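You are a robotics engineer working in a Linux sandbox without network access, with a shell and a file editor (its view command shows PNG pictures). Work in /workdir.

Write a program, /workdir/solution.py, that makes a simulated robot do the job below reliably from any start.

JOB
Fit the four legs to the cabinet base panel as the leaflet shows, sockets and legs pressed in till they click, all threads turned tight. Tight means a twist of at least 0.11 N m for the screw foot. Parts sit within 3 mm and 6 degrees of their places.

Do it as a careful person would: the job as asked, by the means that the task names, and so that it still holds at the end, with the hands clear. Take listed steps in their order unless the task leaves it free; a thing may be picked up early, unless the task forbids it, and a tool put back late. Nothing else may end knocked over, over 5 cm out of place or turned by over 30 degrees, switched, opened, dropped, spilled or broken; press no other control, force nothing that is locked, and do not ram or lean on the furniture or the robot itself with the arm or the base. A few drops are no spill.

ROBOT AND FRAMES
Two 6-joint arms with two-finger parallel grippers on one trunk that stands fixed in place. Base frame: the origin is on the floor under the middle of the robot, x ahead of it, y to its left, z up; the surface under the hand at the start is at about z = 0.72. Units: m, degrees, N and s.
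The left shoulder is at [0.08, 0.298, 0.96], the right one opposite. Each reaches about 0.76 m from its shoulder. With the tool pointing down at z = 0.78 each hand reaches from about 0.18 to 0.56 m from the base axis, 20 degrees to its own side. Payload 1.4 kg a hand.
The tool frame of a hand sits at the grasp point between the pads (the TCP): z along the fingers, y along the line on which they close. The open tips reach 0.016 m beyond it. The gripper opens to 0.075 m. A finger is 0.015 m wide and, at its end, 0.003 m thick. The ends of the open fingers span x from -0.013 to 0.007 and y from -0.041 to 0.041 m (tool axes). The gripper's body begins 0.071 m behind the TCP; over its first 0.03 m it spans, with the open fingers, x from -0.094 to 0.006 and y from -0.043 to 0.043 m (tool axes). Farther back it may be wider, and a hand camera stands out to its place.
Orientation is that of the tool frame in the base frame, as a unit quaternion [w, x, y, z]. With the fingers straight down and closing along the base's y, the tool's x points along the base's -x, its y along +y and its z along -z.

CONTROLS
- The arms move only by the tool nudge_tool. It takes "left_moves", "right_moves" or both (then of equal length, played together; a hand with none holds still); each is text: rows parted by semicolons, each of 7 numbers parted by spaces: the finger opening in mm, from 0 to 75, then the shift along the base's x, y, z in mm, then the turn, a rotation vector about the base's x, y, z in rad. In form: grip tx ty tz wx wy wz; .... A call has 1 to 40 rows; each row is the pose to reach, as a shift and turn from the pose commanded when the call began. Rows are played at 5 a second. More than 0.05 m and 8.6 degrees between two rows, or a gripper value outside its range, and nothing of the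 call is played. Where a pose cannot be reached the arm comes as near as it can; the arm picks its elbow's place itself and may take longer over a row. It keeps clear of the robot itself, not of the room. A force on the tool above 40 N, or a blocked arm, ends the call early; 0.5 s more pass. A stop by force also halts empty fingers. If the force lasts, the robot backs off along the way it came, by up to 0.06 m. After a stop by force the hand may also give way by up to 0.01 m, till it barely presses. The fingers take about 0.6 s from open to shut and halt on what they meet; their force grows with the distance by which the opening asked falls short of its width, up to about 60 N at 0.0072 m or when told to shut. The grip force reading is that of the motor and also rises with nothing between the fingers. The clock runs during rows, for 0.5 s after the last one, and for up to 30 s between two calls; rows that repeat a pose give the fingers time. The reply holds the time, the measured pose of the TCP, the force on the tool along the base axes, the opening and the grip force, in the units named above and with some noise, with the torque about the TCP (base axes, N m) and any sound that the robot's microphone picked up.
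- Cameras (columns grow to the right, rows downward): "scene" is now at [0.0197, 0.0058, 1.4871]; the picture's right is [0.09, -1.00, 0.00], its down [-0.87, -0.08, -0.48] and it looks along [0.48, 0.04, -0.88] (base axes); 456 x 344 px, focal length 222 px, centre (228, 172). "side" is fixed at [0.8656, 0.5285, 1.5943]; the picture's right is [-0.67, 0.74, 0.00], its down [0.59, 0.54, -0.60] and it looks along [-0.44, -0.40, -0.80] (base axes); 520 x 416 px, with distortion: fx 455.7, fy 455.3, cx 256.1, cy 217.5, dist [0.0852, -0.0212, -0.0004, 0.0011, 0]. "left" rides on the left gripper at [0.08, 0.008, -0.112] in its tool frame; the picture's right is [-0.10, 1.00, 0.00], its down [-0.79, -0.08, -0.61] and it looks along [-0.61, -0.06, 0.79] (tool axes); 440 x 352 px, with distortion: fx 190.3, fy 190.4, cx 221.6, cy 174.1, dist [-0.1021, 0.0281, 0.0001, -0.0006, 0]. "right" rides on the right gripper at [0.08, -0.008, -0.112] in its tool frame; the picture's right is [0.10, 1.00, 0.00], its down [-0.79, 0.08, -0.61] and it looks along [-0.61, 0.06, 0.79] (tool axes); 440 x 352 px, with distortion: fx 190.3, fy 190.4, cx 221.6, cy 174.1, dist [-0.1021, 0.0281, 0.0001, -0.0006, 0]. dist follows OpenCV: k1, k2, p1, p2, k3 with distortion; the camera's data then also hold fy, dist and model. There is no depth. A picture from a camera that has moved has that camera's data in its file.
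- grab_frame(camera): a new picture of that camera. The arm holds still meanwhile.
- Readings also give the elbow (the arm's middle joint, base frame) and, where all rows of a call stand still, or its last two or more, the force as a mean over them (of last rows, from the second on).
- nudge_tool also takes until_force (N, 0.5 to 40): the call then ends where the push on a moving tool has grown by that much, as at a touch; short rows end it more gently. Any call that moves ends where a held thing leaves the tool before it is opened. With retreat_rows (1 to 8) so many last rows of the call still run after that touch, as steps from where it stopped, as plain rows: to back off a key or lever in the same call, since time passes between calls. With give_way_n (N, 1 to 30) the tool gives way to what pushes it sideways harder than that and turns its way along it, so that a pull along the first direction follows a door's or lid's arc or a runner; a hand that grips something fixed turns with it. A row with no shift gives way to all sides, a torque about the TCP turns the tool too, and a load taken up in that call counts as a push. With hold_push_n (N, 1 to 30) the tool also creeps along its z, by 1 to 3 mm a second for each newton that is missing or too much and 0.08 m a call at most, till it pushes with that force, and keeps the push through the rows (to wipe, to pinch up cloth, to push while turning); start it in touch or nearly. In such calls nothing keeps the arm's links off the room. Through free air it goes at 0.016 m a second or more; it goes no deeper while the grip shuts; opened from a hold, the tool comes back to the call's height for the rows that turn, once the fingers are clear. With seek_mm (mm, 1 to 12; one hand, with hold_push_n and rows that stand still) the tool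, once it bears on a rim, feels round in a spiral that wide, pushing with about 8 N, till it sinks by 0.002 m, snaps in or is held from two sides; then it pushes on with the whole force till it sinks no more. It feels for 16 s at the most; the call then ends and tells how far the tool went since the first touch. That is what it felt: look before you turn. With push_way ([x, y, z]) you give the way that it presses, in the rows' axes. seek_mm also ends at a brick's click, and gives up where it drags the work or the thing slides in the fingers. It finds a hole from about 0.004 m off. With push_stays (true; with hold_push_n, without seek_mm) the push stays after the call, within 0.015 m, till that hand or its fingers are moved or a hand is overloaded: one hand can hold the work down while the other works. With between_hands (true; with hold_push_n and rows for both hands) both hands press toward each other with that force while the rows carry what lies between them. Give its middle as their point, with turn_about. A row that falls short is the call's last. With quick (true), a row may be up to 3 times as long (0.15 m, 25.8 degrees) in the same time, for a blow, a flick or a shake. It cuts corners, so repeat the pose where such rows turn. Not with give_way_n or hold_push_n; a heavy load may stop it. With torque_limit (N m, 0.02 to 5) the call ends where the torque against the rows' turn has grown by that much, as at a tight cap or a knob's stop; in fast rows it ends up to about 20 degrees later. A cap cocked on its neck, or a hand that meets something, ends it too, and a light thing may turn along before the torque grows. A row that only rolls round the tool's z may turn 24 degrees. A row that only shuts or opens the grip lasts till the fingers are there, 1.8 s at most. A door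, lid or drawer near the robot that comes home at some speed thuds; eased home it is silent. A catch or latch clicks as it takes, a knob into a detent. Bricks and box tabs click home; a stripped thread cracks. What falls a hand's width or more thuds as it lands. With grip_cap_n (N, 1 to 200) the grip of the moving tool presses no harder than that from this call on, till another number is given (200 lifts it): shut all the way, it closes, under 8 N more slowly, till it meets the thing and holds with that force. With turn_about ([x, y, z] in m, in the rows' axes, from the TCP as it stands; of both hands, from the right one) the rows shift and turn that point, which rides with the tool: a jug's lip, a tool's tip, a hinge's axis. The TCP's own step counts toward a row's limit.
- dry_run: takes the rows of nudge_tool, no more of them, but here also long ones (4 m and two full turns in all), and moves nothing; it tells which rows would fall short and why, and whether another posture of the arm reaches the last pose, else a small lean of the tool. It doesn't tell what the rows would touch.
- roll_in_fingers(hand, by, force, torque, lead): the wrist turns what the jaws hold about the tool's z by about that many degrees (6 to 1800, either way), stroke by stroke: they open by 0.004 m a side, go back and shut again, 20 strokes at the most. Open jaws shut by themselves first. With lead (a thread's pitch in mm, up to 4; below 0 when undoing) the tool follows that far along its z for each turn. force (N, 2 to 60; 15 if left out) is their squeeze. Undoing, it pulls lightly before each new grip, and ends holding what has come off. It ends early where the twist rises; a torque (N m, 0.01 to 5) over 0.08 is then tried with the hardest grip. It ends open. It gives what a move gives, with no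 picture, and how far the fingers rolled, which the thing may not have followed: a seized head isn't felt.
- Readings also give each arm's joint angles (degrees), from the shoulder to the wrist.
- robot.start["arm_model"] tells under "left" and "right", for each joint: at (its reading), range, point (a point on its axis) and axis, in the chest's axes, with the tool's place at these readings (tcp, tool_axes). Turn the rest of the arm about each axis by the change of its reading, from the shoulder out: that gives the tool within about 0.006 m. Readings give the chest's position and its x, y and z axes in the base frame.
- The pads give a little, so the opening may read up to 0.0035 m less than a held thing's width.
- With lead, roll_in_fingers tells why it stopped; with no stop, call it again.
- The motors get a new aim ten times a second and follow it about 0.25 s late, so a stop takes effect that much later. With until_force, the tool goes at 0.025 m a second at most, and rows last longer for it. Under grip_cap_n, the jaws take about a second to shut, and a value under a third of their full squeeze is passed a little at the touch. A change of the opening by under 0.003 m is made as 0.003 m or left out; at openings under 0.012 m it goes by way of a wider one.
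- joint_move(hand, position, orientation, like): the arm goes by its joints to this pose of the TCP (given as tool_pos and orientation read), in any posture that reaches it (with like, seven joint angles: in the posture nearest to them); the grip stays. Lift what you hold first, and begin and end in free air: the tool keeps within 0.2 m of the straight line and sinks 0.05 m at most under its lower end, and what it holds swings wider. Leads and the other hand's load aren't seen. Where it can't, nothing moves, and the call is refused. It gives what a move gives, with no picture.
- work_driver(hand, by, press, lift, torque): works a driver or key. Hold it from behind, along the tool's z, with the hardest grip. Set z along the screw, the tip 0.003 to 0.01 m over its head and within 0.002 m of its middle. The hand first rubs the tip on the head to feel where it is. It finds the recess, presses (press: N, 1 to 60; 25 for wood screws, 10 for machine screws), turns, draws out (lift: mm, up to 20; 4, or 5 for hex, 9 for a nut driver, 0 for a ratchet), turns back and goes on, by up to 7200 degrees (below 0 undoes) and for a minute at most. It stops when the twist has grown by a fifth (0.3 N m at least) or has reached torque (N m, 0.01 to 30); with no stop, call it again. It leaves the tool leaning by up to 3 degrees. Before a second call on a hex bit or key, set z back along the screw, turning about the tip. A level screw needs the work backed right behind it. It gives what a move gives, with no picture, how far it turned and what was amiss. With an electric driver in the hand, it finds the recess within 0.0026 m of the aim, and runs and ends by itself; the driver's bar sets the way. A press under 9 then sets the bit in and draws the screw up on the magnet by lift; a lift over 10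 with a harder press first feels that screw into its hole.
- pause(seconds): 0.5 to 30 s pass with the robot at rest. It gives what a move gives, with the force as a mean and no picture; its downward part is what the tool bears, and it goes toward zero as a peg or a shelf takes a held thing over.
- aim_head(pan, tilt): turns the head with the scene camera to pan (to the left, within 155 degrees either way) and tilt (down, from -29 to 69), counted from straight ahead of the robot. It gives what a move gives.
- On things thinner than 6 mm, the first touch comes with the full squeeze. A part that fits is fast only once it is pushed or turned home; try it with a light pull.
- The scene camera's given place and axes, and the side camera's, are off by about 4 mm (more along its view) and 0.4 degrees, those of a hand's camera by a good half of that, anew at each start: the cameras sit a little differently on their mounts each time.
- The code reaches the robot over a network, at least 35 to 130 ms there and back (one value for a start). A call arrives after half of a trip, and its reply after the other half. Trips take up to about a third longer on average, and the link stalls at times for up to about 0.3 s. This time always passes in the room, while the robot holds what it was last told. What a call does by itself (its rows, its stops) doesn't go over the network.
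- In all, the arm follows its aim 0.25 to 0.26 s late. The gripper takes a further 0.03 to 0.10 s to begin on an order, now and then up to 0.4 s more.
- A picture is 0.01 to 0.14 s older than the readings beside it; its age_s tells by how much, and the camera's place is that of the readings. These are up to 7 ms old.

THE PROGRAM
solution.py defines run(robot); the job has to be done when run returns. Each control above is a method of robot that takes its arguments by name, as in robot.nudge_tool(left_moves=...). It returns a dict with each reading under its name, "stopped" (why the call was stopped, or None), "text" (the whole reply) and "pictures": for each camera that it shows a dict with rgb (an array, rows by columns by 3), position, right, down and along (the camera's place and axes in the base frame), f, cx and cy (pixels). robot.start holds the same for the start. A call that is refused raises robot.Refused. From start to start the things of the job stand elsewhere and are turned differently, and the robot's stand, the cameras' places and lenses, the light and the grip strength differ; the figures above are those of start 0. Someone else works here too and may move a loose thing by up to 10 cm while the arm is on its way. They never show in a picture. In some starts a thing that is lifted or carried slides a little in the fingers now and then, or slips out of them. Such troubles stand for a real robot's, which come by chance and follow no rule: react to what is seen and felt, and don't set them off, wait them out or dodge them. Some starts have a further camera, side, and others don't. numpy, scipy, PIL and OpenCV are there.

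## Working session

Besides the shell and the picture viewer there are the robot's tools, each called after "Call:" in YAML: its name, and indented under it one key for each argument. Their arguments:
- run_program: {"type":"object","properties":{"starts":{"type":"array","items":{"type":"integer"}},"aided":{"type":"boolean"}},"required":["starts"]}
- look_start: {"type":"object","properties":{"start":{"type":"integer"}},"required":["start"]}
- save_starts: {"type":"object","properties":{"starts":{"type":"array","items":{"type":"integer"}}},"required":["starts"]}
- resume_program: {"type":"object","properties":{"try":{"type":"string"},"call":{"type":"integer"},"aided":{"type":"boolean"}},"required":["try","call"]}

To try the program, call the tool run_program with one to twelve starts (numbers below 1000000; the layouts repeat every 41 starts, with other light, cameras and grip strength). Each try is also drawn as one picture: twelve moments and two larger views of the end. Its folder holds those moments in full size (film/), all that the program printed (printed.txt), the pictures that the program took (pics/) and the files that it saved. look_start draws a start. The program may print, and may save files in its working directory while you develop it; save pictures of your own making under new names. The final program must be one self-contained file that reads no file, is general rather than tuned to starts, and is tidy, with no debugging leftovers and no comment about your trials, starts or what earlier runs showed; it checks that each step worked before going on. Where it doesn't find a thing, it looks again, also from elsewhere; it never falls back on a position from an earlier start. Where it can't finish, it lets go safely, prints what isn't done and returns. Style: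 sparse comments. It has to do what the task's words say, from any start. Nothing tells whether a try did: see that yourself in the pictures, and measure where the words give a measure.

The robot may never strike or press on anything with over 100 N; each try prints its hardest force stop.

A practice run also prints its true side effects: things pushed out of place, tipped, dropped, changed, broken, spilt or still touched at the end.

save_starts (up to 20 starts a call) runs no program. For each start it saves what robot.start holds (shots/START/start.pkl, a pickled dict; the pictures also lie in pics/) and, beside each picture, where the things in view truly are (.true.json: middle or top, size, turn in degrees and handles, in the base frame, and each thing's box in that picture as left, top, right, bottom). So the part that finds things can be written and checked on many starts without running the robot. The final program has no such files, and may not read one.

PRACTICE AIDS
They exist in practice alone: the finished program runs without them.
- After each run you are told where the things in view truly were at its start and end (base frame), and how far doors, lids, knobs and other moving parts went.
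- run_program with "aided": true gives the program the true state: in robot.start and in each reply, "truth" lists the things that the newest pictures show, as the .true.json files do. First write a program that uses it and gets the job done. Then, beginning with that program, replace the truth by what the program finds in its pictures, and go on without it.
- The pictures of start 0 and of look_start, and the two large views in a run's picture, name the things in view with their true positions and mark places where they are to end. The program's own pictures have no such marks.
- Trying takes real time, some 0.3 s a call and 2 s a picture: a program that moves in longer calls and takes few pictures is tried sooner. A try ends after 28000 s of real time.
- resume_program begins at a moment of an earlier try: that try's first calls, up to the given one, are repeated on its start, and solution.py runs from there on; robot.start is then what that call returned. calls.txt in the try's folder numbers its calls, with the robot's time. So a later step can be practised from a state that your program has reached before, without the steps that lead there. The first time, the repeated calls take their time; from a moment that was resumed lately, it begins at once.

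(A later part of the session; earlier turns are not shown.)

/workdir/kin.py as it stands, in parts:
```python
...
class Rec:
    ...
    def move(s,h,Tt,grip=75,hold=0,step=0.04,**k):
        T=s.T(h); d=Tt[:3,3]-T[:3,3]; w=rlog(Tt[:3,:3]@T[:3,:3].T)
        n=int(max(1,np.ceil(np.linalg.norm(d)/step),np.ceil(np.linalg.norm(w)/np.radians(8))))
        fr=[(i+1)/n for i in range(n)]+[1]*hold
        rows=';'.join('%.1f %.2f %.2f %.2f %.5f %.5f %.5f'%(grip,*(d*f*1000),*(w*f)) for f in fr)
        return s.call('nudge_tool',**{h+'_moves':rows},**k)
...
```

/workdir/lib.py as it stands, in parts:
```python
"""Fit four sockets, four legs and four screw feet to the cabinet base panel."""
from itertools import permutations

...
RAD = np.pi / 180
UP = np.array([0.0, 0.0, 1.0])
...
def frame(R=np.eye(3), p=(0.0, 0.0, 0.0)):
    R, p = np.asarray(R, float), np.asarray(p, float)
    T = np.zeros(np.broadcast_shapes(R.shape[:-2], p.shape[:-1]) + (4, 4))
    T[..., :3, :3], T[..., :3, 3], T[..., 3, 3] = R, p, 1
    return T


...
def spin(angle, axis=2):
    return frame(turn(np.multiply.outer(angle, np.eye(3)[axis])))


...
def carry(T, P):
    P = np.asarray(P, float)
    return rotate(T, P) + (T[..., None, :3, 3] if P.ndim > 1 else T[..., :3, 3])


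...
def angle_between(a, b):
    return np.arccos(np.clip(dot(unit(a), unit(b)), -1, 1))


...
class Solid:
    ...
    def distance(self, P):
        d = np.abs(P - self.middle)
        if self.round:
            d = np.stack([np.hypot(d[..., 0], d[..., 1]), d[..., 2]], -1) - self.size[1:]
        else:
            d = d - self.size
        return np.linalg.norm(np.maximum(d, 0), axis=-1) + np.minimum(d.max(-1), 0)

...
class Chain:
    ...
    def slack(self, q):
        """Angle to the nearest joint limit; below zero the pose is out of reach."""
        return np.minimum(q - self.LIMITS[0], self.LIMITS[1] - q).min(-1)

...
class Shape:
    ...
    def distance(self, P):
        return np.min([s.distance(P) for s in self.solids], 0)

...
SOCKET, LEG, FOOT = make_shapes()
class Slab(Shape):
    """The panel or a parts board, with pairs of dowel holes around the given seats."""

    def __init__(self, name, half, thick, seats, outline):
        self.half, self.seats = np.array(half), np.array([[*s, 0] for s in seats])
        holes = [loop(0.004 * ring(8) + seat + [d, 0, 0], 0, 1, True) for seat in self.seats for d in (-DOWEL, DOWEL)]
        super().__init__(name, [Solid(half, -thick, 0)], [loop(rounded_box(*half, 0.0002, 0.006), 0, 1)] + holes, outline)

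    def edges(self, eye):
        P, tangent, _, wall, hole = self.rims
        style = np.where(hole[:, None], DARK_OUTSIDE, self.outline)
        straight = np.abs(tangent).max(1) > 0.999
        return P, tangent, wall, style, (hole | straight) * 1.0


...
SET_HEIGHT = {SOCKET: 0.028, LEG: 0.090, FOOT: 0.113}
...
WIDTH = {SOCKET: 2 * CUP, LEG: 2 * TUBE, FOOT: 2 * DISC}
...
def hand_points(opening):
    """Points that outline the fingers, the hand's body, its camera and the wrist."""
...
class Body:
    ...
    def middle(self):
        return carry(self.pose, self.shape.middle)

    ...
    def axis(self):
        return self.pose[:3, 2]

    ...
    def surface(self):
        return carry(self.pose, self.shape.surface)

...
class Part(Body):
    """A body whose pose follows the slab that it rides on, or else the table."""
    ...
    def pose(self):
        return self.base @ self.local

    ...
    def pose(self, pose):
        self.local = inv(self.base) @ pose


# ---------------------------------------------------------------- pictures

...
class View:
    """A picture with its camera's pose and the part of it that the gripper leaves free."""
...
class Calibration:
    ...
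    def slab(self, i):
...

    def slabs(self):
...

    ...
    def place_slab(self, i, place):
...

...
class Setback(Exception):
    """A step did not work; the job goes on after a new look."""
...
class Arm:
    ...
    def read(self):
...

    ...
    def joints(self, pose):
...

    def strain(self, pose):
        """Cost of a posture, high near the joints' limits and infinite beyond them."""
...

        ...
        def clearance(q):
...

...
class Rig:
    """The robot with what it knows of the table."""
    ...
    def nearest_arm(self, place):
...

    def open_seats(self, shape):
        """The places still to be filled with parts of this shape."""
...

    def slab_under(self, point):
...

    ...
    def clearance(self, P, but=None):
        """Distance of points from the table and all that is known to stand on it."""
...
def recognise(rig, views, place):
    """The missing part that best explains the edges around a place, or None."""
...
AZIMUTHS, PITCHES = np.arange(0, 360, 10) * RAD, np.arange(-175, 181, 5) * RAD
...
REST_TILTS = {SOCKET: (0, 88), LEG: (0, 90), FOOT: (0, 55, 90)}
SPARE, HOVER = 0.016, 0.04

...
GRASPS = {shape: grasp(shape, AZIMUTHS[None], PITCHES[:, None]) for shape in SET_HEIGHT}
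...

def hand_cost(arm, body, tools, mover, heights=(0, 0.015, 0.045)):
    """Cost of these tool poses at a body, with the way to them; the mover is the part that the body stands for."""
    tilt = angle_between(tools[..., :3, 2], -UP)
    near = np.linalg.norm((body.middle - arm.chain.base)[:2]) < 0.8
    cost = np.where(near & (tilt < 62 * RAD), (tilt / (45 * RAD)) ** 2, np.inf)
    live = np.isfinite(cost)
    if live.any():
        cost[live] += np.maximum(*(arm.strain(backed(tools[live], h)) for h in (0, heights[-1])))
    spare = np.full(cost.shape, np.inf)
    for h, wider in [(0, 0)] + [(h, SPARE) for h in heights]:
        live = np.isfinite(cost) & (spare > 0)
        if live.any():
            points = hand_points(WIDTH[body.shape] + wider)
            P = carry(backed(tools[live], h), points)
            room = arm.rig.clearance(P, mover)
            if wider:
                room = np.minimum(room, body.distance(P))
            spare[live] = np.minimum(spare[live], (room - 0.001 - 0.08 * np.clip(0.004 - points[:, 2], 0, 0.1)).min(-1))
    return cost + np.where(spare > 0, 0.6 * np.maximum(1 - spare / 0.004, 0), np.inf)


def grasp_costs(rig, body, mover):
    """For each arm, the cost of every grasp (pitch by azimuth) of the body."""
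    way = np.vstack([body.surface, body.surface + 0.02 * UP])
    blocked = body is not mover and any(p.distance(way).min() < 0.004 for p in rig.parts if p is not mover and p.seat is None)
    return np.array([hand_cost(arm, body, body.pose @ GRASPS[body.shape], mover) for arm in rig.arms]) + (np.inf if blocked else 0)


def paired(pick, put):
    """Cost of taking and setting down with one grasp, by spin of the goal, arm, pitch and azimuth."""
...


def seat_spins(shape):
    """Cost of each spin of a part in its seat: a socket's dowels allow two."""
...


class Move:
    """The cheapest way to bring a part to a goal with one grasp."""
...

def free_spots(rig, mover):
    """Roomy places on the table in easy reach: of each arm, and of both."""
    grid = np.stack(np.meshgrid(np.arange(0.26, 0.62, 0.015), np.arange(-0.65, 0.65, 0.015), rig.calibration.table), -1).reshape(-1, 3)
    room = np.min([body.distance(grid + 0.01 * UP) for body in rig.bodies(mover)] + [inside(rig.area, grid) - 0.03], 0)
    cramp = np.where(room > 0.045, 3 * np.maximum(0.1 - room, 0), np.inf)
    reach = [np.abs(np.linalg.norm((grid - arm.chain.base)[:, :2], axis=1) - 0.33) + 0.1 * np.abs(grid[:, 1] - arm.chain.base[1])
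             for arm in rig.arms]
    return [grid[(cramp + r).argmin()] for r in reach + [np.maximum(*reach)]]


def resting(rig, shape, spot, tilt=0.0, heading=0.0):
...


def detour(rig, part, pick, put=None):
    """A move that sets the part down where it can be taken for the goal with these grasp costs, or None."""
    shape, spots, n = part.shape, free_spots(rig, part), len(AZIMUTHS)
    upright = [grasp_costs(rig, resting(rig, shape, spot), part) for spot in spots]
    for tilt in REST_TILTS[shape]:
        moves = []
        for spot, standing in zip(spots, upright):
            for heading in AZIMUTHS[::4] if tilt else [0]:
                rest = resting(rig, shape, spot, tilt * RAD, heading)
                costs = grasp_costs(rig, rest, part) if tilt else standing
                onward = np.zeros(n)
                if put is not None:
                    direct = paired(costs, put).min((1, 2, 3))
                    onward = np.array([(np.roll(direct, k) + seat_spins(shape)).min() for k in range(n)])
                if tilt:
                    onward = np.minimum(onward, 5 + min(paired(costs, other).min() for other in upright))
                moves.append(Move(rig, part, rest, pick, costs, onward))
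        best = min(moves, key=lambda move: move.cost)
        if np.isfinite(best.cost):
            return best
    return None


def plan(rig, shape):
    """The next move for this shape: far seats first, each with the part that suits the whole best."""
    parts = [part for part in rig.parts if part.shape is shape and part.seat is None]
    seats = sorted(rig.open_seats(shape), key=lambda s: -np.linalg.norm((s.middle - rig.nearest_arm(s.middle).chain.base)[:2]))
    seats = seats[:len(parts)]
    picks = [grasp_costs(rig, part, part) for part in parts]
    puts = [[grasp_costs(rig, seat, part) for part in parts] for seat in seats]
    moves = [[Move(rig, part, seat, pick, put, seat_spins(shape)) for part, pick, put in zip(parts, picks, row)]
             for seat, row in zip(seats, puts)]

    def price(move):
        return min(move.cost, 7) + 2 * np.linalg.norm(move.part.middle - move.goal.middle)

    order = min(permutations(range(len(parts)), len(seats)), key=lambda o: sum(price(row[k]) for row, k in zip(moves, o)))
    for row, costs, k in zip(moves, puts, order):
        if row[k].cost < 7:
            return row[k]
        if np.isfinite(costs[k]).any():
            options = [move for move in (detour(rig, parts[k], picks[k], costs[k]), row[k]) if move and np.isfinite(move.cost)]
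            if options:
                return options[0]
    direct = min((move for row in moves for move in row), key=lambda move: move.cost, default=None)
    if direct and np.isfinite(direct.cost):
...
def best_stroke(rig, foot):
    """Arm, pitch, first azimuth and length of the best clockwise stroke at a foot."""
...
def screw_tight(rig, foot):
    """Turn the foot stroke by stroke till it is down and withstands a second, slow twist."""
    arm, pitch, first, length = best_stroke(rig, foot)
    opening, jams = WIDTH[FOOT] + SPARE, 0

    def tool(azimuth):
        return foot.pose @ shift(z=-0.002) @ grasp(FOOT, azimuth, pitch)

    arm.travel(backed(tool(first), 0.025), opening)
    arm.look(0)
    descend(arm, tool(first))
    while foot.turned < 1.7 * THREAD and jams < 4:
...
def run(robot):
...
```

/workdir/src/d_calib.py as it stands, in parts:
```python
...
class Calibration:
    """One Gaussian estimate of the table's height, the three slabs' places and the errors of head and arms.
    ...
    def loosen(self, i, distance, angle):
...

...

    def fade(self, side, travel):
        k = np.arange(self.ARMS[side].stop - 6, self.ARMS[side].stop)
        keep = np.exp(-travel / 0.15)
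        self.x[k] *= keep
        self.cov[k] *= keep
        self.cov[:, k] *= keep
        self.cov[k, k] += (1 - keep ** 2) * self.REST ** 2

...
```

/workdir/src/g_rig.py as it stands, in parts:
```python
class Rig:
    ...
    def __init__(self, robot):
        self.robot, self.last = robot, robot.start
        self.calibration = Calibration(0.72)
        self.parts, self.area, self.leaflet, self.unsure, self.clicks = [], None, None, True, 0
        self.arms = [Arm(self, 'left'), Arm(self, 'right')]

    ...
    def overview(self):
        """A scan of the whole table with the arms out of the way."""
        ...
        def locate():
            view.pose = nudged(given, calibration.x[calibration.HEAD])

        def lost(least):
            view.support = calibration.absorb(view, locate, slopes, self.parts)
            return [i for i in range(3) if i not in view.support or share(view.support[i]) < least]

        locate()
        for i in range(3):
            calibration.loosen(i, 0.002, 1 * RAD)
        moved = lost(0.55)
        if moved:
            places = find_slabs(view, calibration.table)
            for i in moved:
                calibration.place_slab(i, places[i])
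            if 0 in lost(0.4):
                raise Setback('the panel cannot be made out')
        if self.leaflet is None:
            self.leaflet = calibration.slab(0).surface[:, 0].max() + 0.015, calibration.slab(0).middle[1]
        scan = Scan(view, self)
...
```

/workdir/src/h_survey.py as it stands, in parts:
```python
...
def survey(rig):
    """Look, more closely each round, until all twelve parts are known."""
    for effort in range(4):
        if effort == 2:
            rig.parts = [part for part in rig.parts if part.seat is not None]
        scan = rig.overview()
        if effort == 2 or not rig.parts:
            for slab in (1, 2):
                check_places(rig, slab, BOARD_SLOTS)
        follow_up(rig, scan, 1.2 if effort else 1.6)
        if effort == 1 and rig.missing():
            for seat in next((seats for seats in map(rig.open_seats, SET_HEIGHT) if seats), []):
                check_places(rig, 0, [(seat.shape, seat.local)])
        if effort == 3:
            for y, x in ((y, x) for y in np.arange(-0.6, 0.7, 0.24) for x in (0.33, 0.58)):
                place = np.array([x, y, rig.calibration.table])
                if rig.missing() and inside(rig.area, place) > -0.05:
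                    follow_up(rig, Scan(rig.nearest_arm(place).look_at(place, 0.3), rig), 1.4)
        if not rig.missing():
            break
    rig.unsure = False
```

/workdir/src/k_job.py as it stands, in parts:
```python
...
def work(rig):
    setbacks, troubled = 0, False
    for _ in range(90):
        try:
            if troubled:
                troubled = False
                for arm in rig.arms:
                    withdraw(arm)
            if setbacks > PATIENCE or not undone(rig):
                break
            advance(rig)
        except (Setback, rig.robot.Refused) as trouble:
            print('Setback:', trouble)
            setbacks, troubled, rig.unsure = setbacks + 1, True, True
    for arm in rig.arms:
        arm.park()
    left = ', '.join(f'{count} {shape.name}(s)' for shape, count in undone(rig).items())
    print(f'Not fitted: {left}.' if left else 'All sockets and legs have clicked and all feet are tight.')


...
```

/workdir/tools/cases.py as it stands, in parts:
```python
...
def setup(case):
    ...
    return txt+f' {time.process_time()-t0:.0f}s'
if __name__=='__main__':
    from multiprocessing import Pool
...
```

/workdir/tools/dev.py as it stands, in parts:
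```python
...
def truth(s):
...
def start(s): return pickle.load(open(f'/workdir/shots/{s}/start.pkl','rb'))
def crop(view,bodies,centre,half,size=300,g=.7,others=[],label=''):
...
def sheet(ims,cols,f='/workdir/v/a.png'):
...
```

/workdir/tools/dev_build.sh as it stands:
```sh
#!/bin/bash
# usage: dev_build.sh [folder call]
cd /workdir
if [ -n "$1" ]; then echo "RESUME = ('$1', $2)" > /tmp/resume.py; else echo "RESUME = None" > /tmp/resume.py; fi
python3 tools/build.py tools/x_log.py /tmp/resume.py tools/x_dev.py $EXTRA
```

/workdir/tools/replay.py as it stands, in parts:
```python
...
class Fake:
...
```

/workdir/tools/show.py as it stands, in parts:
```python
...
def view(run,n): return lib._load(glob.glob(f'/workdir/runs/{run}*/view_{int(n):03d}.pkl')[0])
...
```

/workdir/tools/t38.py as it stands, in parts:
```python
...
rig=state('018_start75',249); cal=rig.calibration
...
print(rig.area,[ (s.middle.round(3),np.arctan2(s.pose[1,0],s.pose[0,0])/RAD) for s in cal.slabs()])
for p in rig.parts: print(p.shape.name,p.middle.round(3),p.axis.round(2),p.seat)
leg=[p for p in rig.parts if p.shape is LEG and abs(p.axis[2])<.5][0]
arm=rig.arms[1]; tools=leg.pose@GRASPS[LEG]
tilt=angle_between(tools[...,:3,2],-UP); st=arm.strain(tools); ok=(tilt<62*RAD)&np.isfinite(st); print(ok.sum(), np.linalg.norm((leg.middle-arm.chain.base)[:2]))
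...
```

```bash
cd /workdir/tools; grep -n inspect ../runs/018_start75/dev.txt | sed -n 5,8p; python3 - <<'E'
s=open('t38.py').read()
s=s.replace("leg=[p for p in rig.parts if p.shape is LEG and abs(p.axis[2])<.5][0]","leg=Part(LEG,view('018_start75',249)[2][0].pose,cal); rig.parts.append(leg); print(leg.middle,leg.axis)").replace("for p in rig.parts: print(p.shape.name,p.middle.round(3),p.axis.round(2),p.seat)\n","")
s+='''
st=rig.arms[1].chain.slack(arm.joints(tools))/RAD
for i in np.unique(np.argwhere((tilt<70*RAD))[:,0]):
    js=np.flatnonzero(tilt[i]<70*RAD); j=js[st[i,js].argmax()]; print(round(PITCHES[i]/RAD),round(tilt[i,j]/RAD),round(st[i,j]),(arm.joints(tools[i,j])/RAD).round(),end=' | ')
'''
open('t38.py','w').write(s)
E
python3 t38.py
```

```text
118:249 423s inspect [0.495, -0.65, 0.744] leg[0.538, -0.649, 0.738]/90 0.79 TRUE[-1.8 -0.7 -0.2] tilt 90 est 90.0
123:255 437s inspect [0.689, -0.446, 0.744] None None
124:261 456s inspect [0.495, -0.65, 0.744] leg[0.538, -0.65, 0.738]/90 0.75 TRUE[-1.6 -0.6  0. ] tilt 90 est 90.0
129:267 471s inspect [0.689, -0.446, 0.744] None None
[[ 0.75 -0.66  1.05]
 [ 0.6   0.8   0.85]
 [ 0.    1.    0.52]
 [-0.58 -0.81  0.47]
 [ 0.01 -1.    0.75]] [(array([ 0.47, -0.16,  0.73]), np.float64(90.64249432602212)), (array([0.46, 0.2 , 0.74]), np.float64(-0.10721572142512369)), (array([ 0.46, -0.49,  0.74]), np.float64(179.7551598008471))]
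[ 0.54 -0.65  0.74] [ 0.94  0.33 -0.  ]
135 0.5920589467140809
room [0.13 0.95 1.25 1.79 2.51] margin [59.94 60.53 61.15 61.49 63.66]
inf 0
-160 70 -7 [-56.  82.  65.  -4.  64. 121.] | -155 69 7 [-55.  77.  79. -29.  53. 107.] | -150 68 11 [-54.  74.  86. -38.  46. 103.] | -145 69 15 [-53.  72.  92. -49.  39.  99.] | -140 66 15 [-52.  70.  96. -49.  33.  99.] | -135 70 18 [-50.  70. 100. -61.  25.  96.] | -130 68 18 [-48.  68. 103. -61.  19.  96.] | -125 66 17 [-46.  67. 106. -61.  12.  97.] | -120 65 17 [-44.  65. 107. -61.   6.  97.] | -115 64 15 [-42.  64. 108. -59.  -2.  99.] | -110 63 14 [-39.  63. 108. -57.  -9. 100.] | -105 62 12 [-37.  62. 107. -54. -16. 102.] | -100 61 11 [-34.  62. 106. -50. -23. 103.] | -95 61 8 [-32.  62. 103. -45. -29. 106.] | -90 61 6 [-30.  62. 100. -40. -36. 108.] | -85 61 2 [-28.  63.  96. -33. -42. 112.] | -80 61 -2 [-26.  64.  91. -24. -48. 116.] | -75 62 -7 [-24.  66.  85. -14. -53. 121.] | -70 63 -13 [-23.  69.  76.  -2. -58. 127.] | -65 64 -21 [-21.  73.  65.  14. -62. 135.] | -60 36 -25 [-27.  89.  14.  83. -36. 138.] | -55 36 -25 [-27.  89.  14.  94. -33. 138.] | -50 40 -25 [-28.  89.  14. 103. -30. 137.] | -45 45 -26 [-27.  90.  14. 107. -33. 140.] | -40 50 -30 [-26.  91.  14. 111. -35. 144.] | -35 55 -33 [-25.  92.  14. 115. -37. 147.] | -30 60 -37 [-25.  94.  14. 120. -39. 151.] | -25 65 -41 [-24.  95.  14. 125. -40. 155.] | 25 67 -34 [-21. 101.  14. 118. -47.  -6.] | 30 65 -28 [-21. 100.  14. 112. -51.  -2.] | 35 58 -25 [-21.  98.  14. 107. -45. -16.] | 40 53 -25 [-21.  97.  14. 102. -44. -21.] | 45 49 -25 [-21.  95.  14.  96. -43. -25.] | 50 44 -25 [-22.  94.  14.  91. -41. -29.] | 55 40 -25 [-22.  93.  14.  86. -39. -33.] | 60 36 -25 [-22.  92.  14.  82. -36. -37.] | 65 32 -25 [-23.  91.  14.  77. -34. -40.] | 70 28 -25 [-24.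  90.  14.  73. -31. -44.] | 75 62 7 [-20.  84.  46.  10. -57. -54.] | 80 61 22 [-20.  78.  61.  -4. -52. -59.] | 85 61 32 [-21.  73.  71. -15. -47. -63.] | 90 61 38 [-22.  70.  80. -24. -42. -66.] | 95 61 42 [-24.  68.  86. -32. -37. -69.] | 100 51 48 [-27.  62.  88. -21. -25. -66.] | 105 43 47 [-30.  59.  86. -11. -14. -64.] | 110 45 48 [-32.  57.  91. -17.  -8. -66.] | 115 39 47 [-36.  57.  86.  -5.   3. -65.] | 120 42 48 [-38.  55.  90. -10.   9. -66.] | 125 45 47 [-39.  55.  93. -15.  14. -67.] | 130 49 46 [-41.  55.  95. -19.  20. -68.] | 135 49 48 [-44.  57.  87.  -7.  30. -65.] | 140 56 46 [-44.  57.  97. -26.  31. -68.] | 145 60 43 [-46.  58.  97. -30.  37. -68.] | 150 68 38 [-47.  61. 102. -46.  40. -71.] | 155 69 32 [-49.  62.  96. -37.  48. -66.] | 160 70 19 [-52.  69.  74.  -7.  61. -52.] | 
```

```bash
cd /workdir; python3 - <<'E'
p='src/i_plan.py'; s=open(p).read()
s=s.replace("SPARE, HOVER = 0.016, 0.04","SPARE, HOVER, DEAR = 0.013, 0.04, 7")
s=s.replace("live = np.isfinite(cost) & (spare > 0)","live = np.isfinite(cost) & (spare > -0.004)")
s=s.replace("    return cost + np.where(spare > 0, 0.6 * np.maximum(1 - spare / 0.004, 0), np.inf)","    return cost + np.where(spare > -0.004, np.interp(spare, [-0.004, -0.0001, 0, 0.004], [2 * DEAR, DEAR, 0.6, 0]), np.inf)")
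a=s.index("    for tilt in REST_TILTS[shape]:\n        moves = []"); b=s.index("def plan(")
s=s[:a]+'''    moves = []
    for tilt in REST_TILTS[shape]:
        for spot, standing in zip(spots, upright):
            for heading in AZIMUTHS[::4] if tilt else [0]:
                rest = resting(rig, shape, spot, tilt * RAD, heading)
                costs = grasp_costs(rig, rest, part) if tilt else standing
                onward = np.zeros(n)
                if put is not None:
                    direct = paired(costs, put).min((1, 2, 3))
                    onward = np.array([(np.roll(direct, k) + seat_spins(shape)).min() for k in range(n)])
                if tilt:
                    onward = np.minimum(onward, 4 + min(paired(costs, other).min() for other in upright))
                moves.append(Move(rig, part, rest, pick, costs, onward))
        if cheapest(moves).cost < DEAR:
            break
    return cheapest(moves)


'''+s[b:]
s=s.replace('''with these grasp costs, or None."""''','''with these grasp costs."""''')
s=s.replace('''def free_spots(''','''def cheapest(moves):
    return min(moves, key=lambda move: move.cost + (2 if move.goal.seat is None else 0))


def free_spots(''')
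a=s.index("    for row, costs, k in zip(moves, puts, order):")
s=s[:a]+'''    options = [move for row in moves for move in row]
    for row, costs, k in zip(moves, puts, order):
        if row[k].cost < DEAR:
            return row[k]
        if costs[k].min() < DEAR and np.isfinite(picks[k]).any():
            options.append(detour(rig, parts[k], picks[k], costs[k]))
            if options[-1].cost < DEAR:
                return options[-1]
    if cheapest(options).cost > DEAR:
        cramped = [seat for seat, row in zip(seats, puts) if np.min(row) > DEAR]
        cramped += [part for part, pick in zip(parts, picks) if pick.min() > DEAR]
        for part in rig.parts:
            if part.seat is None and any(in_the_way(rig, part, body) for body in cramped if body is not part):
                options.append(detour(rig, part, grasp_costs(rig, part, part)))
    if np.isfinite(cheapest(options).cost):
        return cheapest(options)
    rig.parts = [part for part in rig.parts if part not in parts]
    raise Setback(f'no {shape.name} can be brought to its place')
'''
s=s.replace("min(move.cost, 7)","min(move.cost, DEAR)")
s=s.replace('''def plan(rig, shape):''','''def in_the_way(rig, part, body):
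    """Whether the hand could get at the body were it not for this part."""
    if np.linalg.norm(part.middle - body.middle) > 0.13:
        return False
    rest = copy(rig)
    rest.parts = [other for other in rig.parts if other is not part]
    return grasp_costs(rest, body, body).min() < DEAR


def plan(rig, shape):''')
s=s.replace("def hand_cost(arm, body, tools, mover,","def hand_cost(rig, arm, body, tools, mover,").replace("room = arm.rig.clearance(P, mover)","room = rig.clearance(P, mover)").replace("hand_cost(arm, body, body.pose","hand_cost(rig, arm, body, body.pose")
open(p,'w').write(s)
for p in ('src/j_hands.py','src/k_job.py'):
    s=open(p).read(); s=s.replace("hand_cost(arm,","hand_cost(rig, arm,"); s=s.replace("opening, jams = WIDTH[FOOT] + SPARE, 0","opening, jams = WIDTH[FOOT] + SPARE + 0.003, 0"); open(p,'w').write(s)
p='src/a_geom.py'; s=open(p).read(); s=s.replace("from itertools","from copy import copy\nfrom itertools"); open(p,'w').write(s)
E
grep -n "hand_cost" src/*.py | cut -c1-120; python3 tools/build.py; cd tools; cat > plansim.py <<'E'
from cases import *
import lib
class R:
    def __init__(s,st): s.start=st
def scene(n,seed):
    rng=np.random.default_rng(seed+100*n); st=start(n); rig=Rig(R(st)); cal=rig.calibration; T=truth(n)
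    panel=[t for t in T if 'panel' in t['name']][0]; boards=sorted([t for t in T if 'parts board' in t['name']],key=lambda t:-t['centre'][1])
    if len(boards)<2 or sum(t['name'] in KIND for t in T)<12: return None
    for i,t in enumerate([panel]+boards): cal.place_slab(i,[*t['centre'][:2],t['yaw']*RAD])
    v=View(st['pictures']['scene']); rig.leaflet=cal.slab(0).surface[:,0].max()+.015,cal.slab(0).middle[1]
    y=round(boards[0]['centre'][1]*20)/20-.35
    rig.area=np.array([[0,1,y+.62],[0,-1,.60-y]])
    for t in T:
        if t['name'] not in KIND: continue
        shape=KIND[t['name']]; c=np.array(t['centre']); opts=[]
        for a in (np.arange(0,360,5)*RAD if t['tilt']>3 else [0]):
            for sp in ([t['yaw']*RAD] if t['tilt']<=3 else [0,np.pi/2] if shape is SOCKET else [0]):
                Rm=(spin(a)@spin(t['tilt']*RAD,1)@spin(sp))[:3,:3]; b=Body(shape,frame(Rm,c-Rm@shape.middle))
                g=min([s.distance(b.surface).min() for s in cal.slabs()]+[1])
                opts.append((min(g,0)*1000 if shape is not SOCKET else -abs(g)*1000,a,b))
        best=max(o[0] for o in opts); opts=[o for o in opts if o[0]>best-.7]
        if shape is LEG and len(opts)>1 and seed<2: opts=[o for o in opts if np.cos(o[1]-t['yaw']*RAD-seed*np.pi)>.995] or opts
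        b=opts[rng.integers(len(opts))][2]
        rig.parts.append(Part(shape,b.pose,cal,rig.slab_under(c)))
    return rig
def f(a):
    n,seed=a; rig=scene(n,seed); out=[]; t0=time.process_time()
    if rig is None: return f'{n} incomplete'
    try:
        for k in range(22):
            shape=next((s for s in SET_HEIGHT if rig.open_seats(s)),None)
            if shape is None: break
            m=plan(rig,shape); rig.parts.remove(m.part); rig.parts.append(m.goal)
            if m.goal.seat is None: out.append(f'{m.part.shape.name[0].upper()}{angle_between(m.goal.axis,UP)/RAD:.0f}:{m.cost:.0f}')
            elif m.cost>3.5: out.append(f'{shape.name[0]}:{m.cost:.0f}')
            if shape is FOOT and m.goal.seat is not None:
                r=best_stroke(rig,m.goal)
                if r[3]<80*RAD: out.append(f'stroke{r[3]/RAD:.0f}')
        else: out.append('LOOP')
    except Setback as e: out.append(repr(e))
    return f"{n}/{seed} {' '.join(out)} ({time.process_time()-t0:.0f}s)"
if __name__=='__main__':
    from multiprocessing import Pool
    print('; '.join(Pool(2).map(f,[(n,s) for s in eval(sys.argv[2]) for n in eval(sys.argv[1])],1)))
E
time OMP_NUM_THREADS=1 python3 plansim.py 'range(40)' '[0]'
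```

```text
src/i_plan.py:27:def hand_cost(rig, arm, body, tools, mover, heights=(0, 0.015, 0.045)):
src/i_plan.py:52:    return np.array([hand_cost(rig, arm, body, body.pose @ GRASPS[body.shape], mover) for arm in rig.ar
src/j_hands.py:188:        for pitch, costs in zip(pitches, hand_cost(rig, arm, lowest, tools, foot, (0, 0.012))):
src/k_job.py:15:                costs = hand_cost(rig, arm, rest, rest.pose @ spin(AZIMUTHS) @ inv(arm.held.pose), None)
0/0  (28s); 1/0  (28s); 2/0 Setback('no foot can be brought to its place') (33s); 3/0 Setback('no foot can be brought to its place') (31s); 4/0  (36s); 5 incomplete; 6/0  (35s); 7/0 Setback('no foot can be brought to its place') (31s); 8/0 L90:2 (39s); 9 incomplete; 10/0 s:5 (25s); 11/0  (28s); 12 incomplete; 13/0  (31s); 14 incomplete; 15/0  (32s); 16/0 F55:2 (36s); 17/0 L90:2 (34s); 18/0 Setback('no foot can be brought to its place') (33s); 19/0  (28s); 20 incomplete; 21/0  (36s); 22 incomplete; 23 incomplete; 24/0 F55:2 (36s); 25/0 F0:11 stroke75 (63s); 26/0 L90:2 (40s); 27 incomplete; 28 incomplete; 29/0 L90:3 (34s); 30 incomplete; 31/0  (35s); 32/0 Setback('no foot can be brought to its place') (27s); 33/0  (26s); 34 incomplete; 35/0 L90:4 (43s); 36/0  (33s); 37 incomplete; 38 incomplete; 39 incomplete
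real	7m32.416s
user	14m11.778s
sys	0m30.680s
```

```bash
cd /workdir/tools; cat > t39.py <<'E'
from plansim import *
def final_state(n,seed):
    rig=scene(n,seed)
    feet=[p for p in rig.parts if p.shape is FOOT and not p.plumb]; rig.parts=feet[:]
    for s in (SOCKET,LEG): rig.parts+=rig.open_seats(s)
    return rig,feet
if __name__=='__main__':
  for n in (2,3,7,18,32,25):
    rig,feet=final_state(n,0)
    for p in feet:
        pick=grasp_costs(rig,p,p); 
        tools=p.pose@GRASPS[FOOT]; arm=rig.nearest_arm(p.middle); ok=(angle_between(tools[...,:3,2],-UP)<62*RAD)&np.isfinite(arm.strain(tools))
        room=rig.clearance(carry(tools[ok],hand_points(.061)),p).min(-1)
        i=np.unique(np.argwhere(pick<14)[:,1])
        print(n,p.middle.round(3),p.axis.round(2),'board gap',min(s.distance(p.surface).min() for s in rig.calibration.slabs()).round(3),'pick',pick.min().round(1),(PITCHES[i]/RAD).round(),'reach',ok.sum(),'room',(room.max()*1000).round(1) if ok.any() else None, 'detour',detour(rig,p,pick).cost if len(i) else None)
  for n in range(40):
    T=truth(n); c=[sum(t['name']==k for t in T) for k in KIND]+[sum('parts board' in t['name'] for t in T)]
    if c!=[4,4,4,2]: print(n,c,end='; ')
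E
OMP_NUM_THREADS=1 python3 t39.py
```

```text
2 [ 0.57 -0.36  0.74] [ 0.07 -0.83  0.56] board gap 0.002 pick inf [] reach 169 room -8.4 detour None
3 [0.56 0.32 0.74] [-0.07 -0.82  0.57] board gap 0.003 pick inf [] reach 263 room -3.6 detour None
7 [0.57 0.3  0.74] [ 0.21 -0.79  0.57] board gap 0.005 pick inf [] reach 159 room -4.4 detour None
7 [ 0.38 -0.55  0.74] [0.   0.83 0.56] board gap 0.001 pick 0.0 [-70. -65. -60. -55. -50. -45. -40. -35. -30. -25. -20. -15.  25.  30.  35.  40.  45.  50.  55.  60.] reach 404 room 10.6 detour 0.7782716049382712
18 [0.57 0.33 0.74] [ 0.21 -0.79  0.57] board gap 0.006 pick inf [] reach 167 room -3.7 detour None
32 [0.62 0.32 0.74] [-0.14  0.81  0.57] board gap 0.001 pick inf [] reach 163 room -9.0 detour None
25 [ 0.58 -0.45  0.74] [-0.77  0.28  0.57] board gap 0.002 pick 9.0 [-20. -15.] reach 276 room 0.9 detour 9.131950255511075
5 [4, 4, 4, 1]; 9 [4, 4, 4, 0]; 12 [4, 4, 4, 0]; 14 [4, 4, 4, 0]; 20 [4, 4, 4, 0]; 22 [4, 4, 4, 0]; 23 [4, 4, 4, 0]; 27 [4, 4, 4, 1]; 28 [4, 4, 4, 1]; 30 [4, 4, 4, 1]; 34 [4, 4, 4, 0]; 37 [4, 4, 4, 1]; 38 [4, 4, 4, 1]; 39 [4, 4, 4, 0]; 
```

```bash
cd /workdir/tools; cat > t40.py <<'E'
from cases import *
def f(run):
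    log=Fake(run).log; out=[]
    ends=[(int(l.split()[0]),int(l.split()[3])) for l in open(f'/workdir/runs/{run}/dev.txt') if ' places ' in l][:2]
    T={(t['name'],tuple(t['centre'])):t for o in log[:ends[-1][0]+1] if isinstance(o[2],dict) for t in o[2].get('truth',[])}
    for n,slab in ends:
        calls=[i for i in range(n+1) if log[i][0]=='grab_frame' and log[i][1]['camera']!='scene'][-2:]
        rig,views,_,_=setup((run,calls,np.zeros(3),np.array([[0,1,.9]]))); cal=rig.calibration; rig.parts=[]
        panel=[t for t in T.values() if 'panel' in t['name']][0]; off=cal.slab(0).middle-panel['centre']; rig.missing=lambda:[FOOT]
        for t in T.values():
            c=np.array(t['centre'])+off
            if t['name']=='screw foot' and t['tilt']>20 and cal.slab(slab).distance(c)<.1:
                b=recognise(rig,views,c)
                txt=f"L{int(run.split('start')[1])%41} {t['centre']} yaw {t['yaw']} "
                if b:
                    p=Part(FOOT,b.pose,cal); rig.parts=[p]; txt+=f"axis {b.axis.round(2)} gap {cal.slab(slab).distance(b.surface).min()*1000:.0f} pick {grasp_costs(rig,p,p).min():.1f}"; rig.parts=[]
                out.append((txt,crop(views[1],[b] if b else [],c,.05,150,label=txt[:4])))
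    return out
if __name__=='__main__':
    from multiprocessing import Pool
    runs=[os.path.basename(r) for p in sys.argv[1].split(',') for r in sorted(glob.glob('/workdir/runs/'+p)) if 'start70' not in r]
    O=[x for o in Pool(2).map(f,runs) for x in o]
    for o in O: print(o[0])
    sheet([o[1] for o in O],10)
E
OMP_NUM_THREADS=1 python3 t40.py '019*,018*,016*'
```

```text
L20 [0.571, 0.238, 0.737] yaw -128.0 axis [ 0.88 -0.15  0.46] gap 2 pick 0.2
L22 [0.562, -0.48, 0.737] yaw -32.0 axis [0.72 0.39 0.58] gap 8 pick 0.2
L27 [0.572, 0.319, 0.737] yaw 118.0 axis [ 0.84 -0.03  0.54] gap 8 pick 0.2
L2 [0.572, -0.358, 0.737] yaw -118.0 axis [0.82 0.01 0.58] gap 6 pick 0.2
L3 [0.564, 0.315, 0.737] yaw -102.0 axis [ 0.83 -0.06  0.55] gap 4 pick 0.2
L5 [0.566, -0.381, 0.737] yaw 16.0 axis [0.62 0.53 0.57] gap 2 pick 0.8
L7 [0.571, 0.298, 0.737] yaw 14.0 axis [0.65 0.52 0.56] gap 8 pick 0.2
L7 [0.375, -0.546, 0.737] yaw -154.0 
L10 [0.625, 0.294, 0.737] yaw -100.0 axis [ 0.83 -0.01  0.56] gap 12 pick 0.4
L24 [0.584, -0.607, 0.737] yaw -174.0 axis [-0.4  -0.27  0.88] gap 13 pick 0.5
L23 [0.568, 0.233, 0.737] yaw 150.0 axis [0.71 0.42 0.57] gap 1 pick 0.1
L23 [0.572, -0.472, 0.737] yaw -124.0 axis [ 0.84 -0.06  0.54] gap 6 pick 0.3
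```

```bash
cd /workdir; python3 - <<'E'
p='src/d_calib.py'; s=open(p).read()
s=s.replace('''    def fade(self, side, travel):''','''    def forget(self):
        """Start again from the first doubts about head and arms."""
        fresh = Calibration(self.table)
        self.x[self.HEAD.start:], self.cov = fresh.x[self.HEAD.start:], fresh.cov
        for i in range(3):
            self.loosen(i, 0.008, 3 * RAD)

    def fade(self, side, travel):''')
open(p,'w').write(s)
p='src/h_survey.py'; s=open(p).read()
s=s.replace('''        if effort == 2:
            rig.parts = [part for part in rig.parts if part.seat is not None]
        scan = rig.overview()
        if effort == 2 or not rig.parts:
''','''        afresh = effort == 2 or rig.muddled
        if afresh:
            rig.parts, rig.muddled = [part for part in rig.parts if part.seat is not None], False
            rig.calibration.forget()
        scan = rig.overview()
        if afresh:
''')
open(p,'w').write(s)
p='src/g_rig.py'; s=open(p).read()
s=s.replace("        self.parts, self.area, self.leaflet, self.unsure, self.clicks = [], None, None, True, 0\n","        self.parts, self.area, self.leaflet, self.clicks = [], None, None, 0\n        self.unsure = self.muddled = True\n")
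open(p,'w').write(s)
p='src/k_job.py'; s=open(p).read()
s=s.replace("            setbacks, troubled, rig.unsure = setbacks + 1, True, True\n","            setbacks, troubled, rig.unsure = setbacks + 1, True, True\n            rig.muddled |= setbacks % 4 == 0\n")
open(p,'w').write(s)
p='src/d_calib.py'; s=open(p).read()
s=s.replace('''        for i in range(3):
            self.loosen(i, 0.008, 3 * RAD)

    def fade''','''        for i in np.flatnonzero(self.known):
            self.loosen(i, 0.008, 3 * RAD)

    def fade''')
open(p,'w').write(s)
E
tools/dev_build.sh
```

```text
(no output)
```

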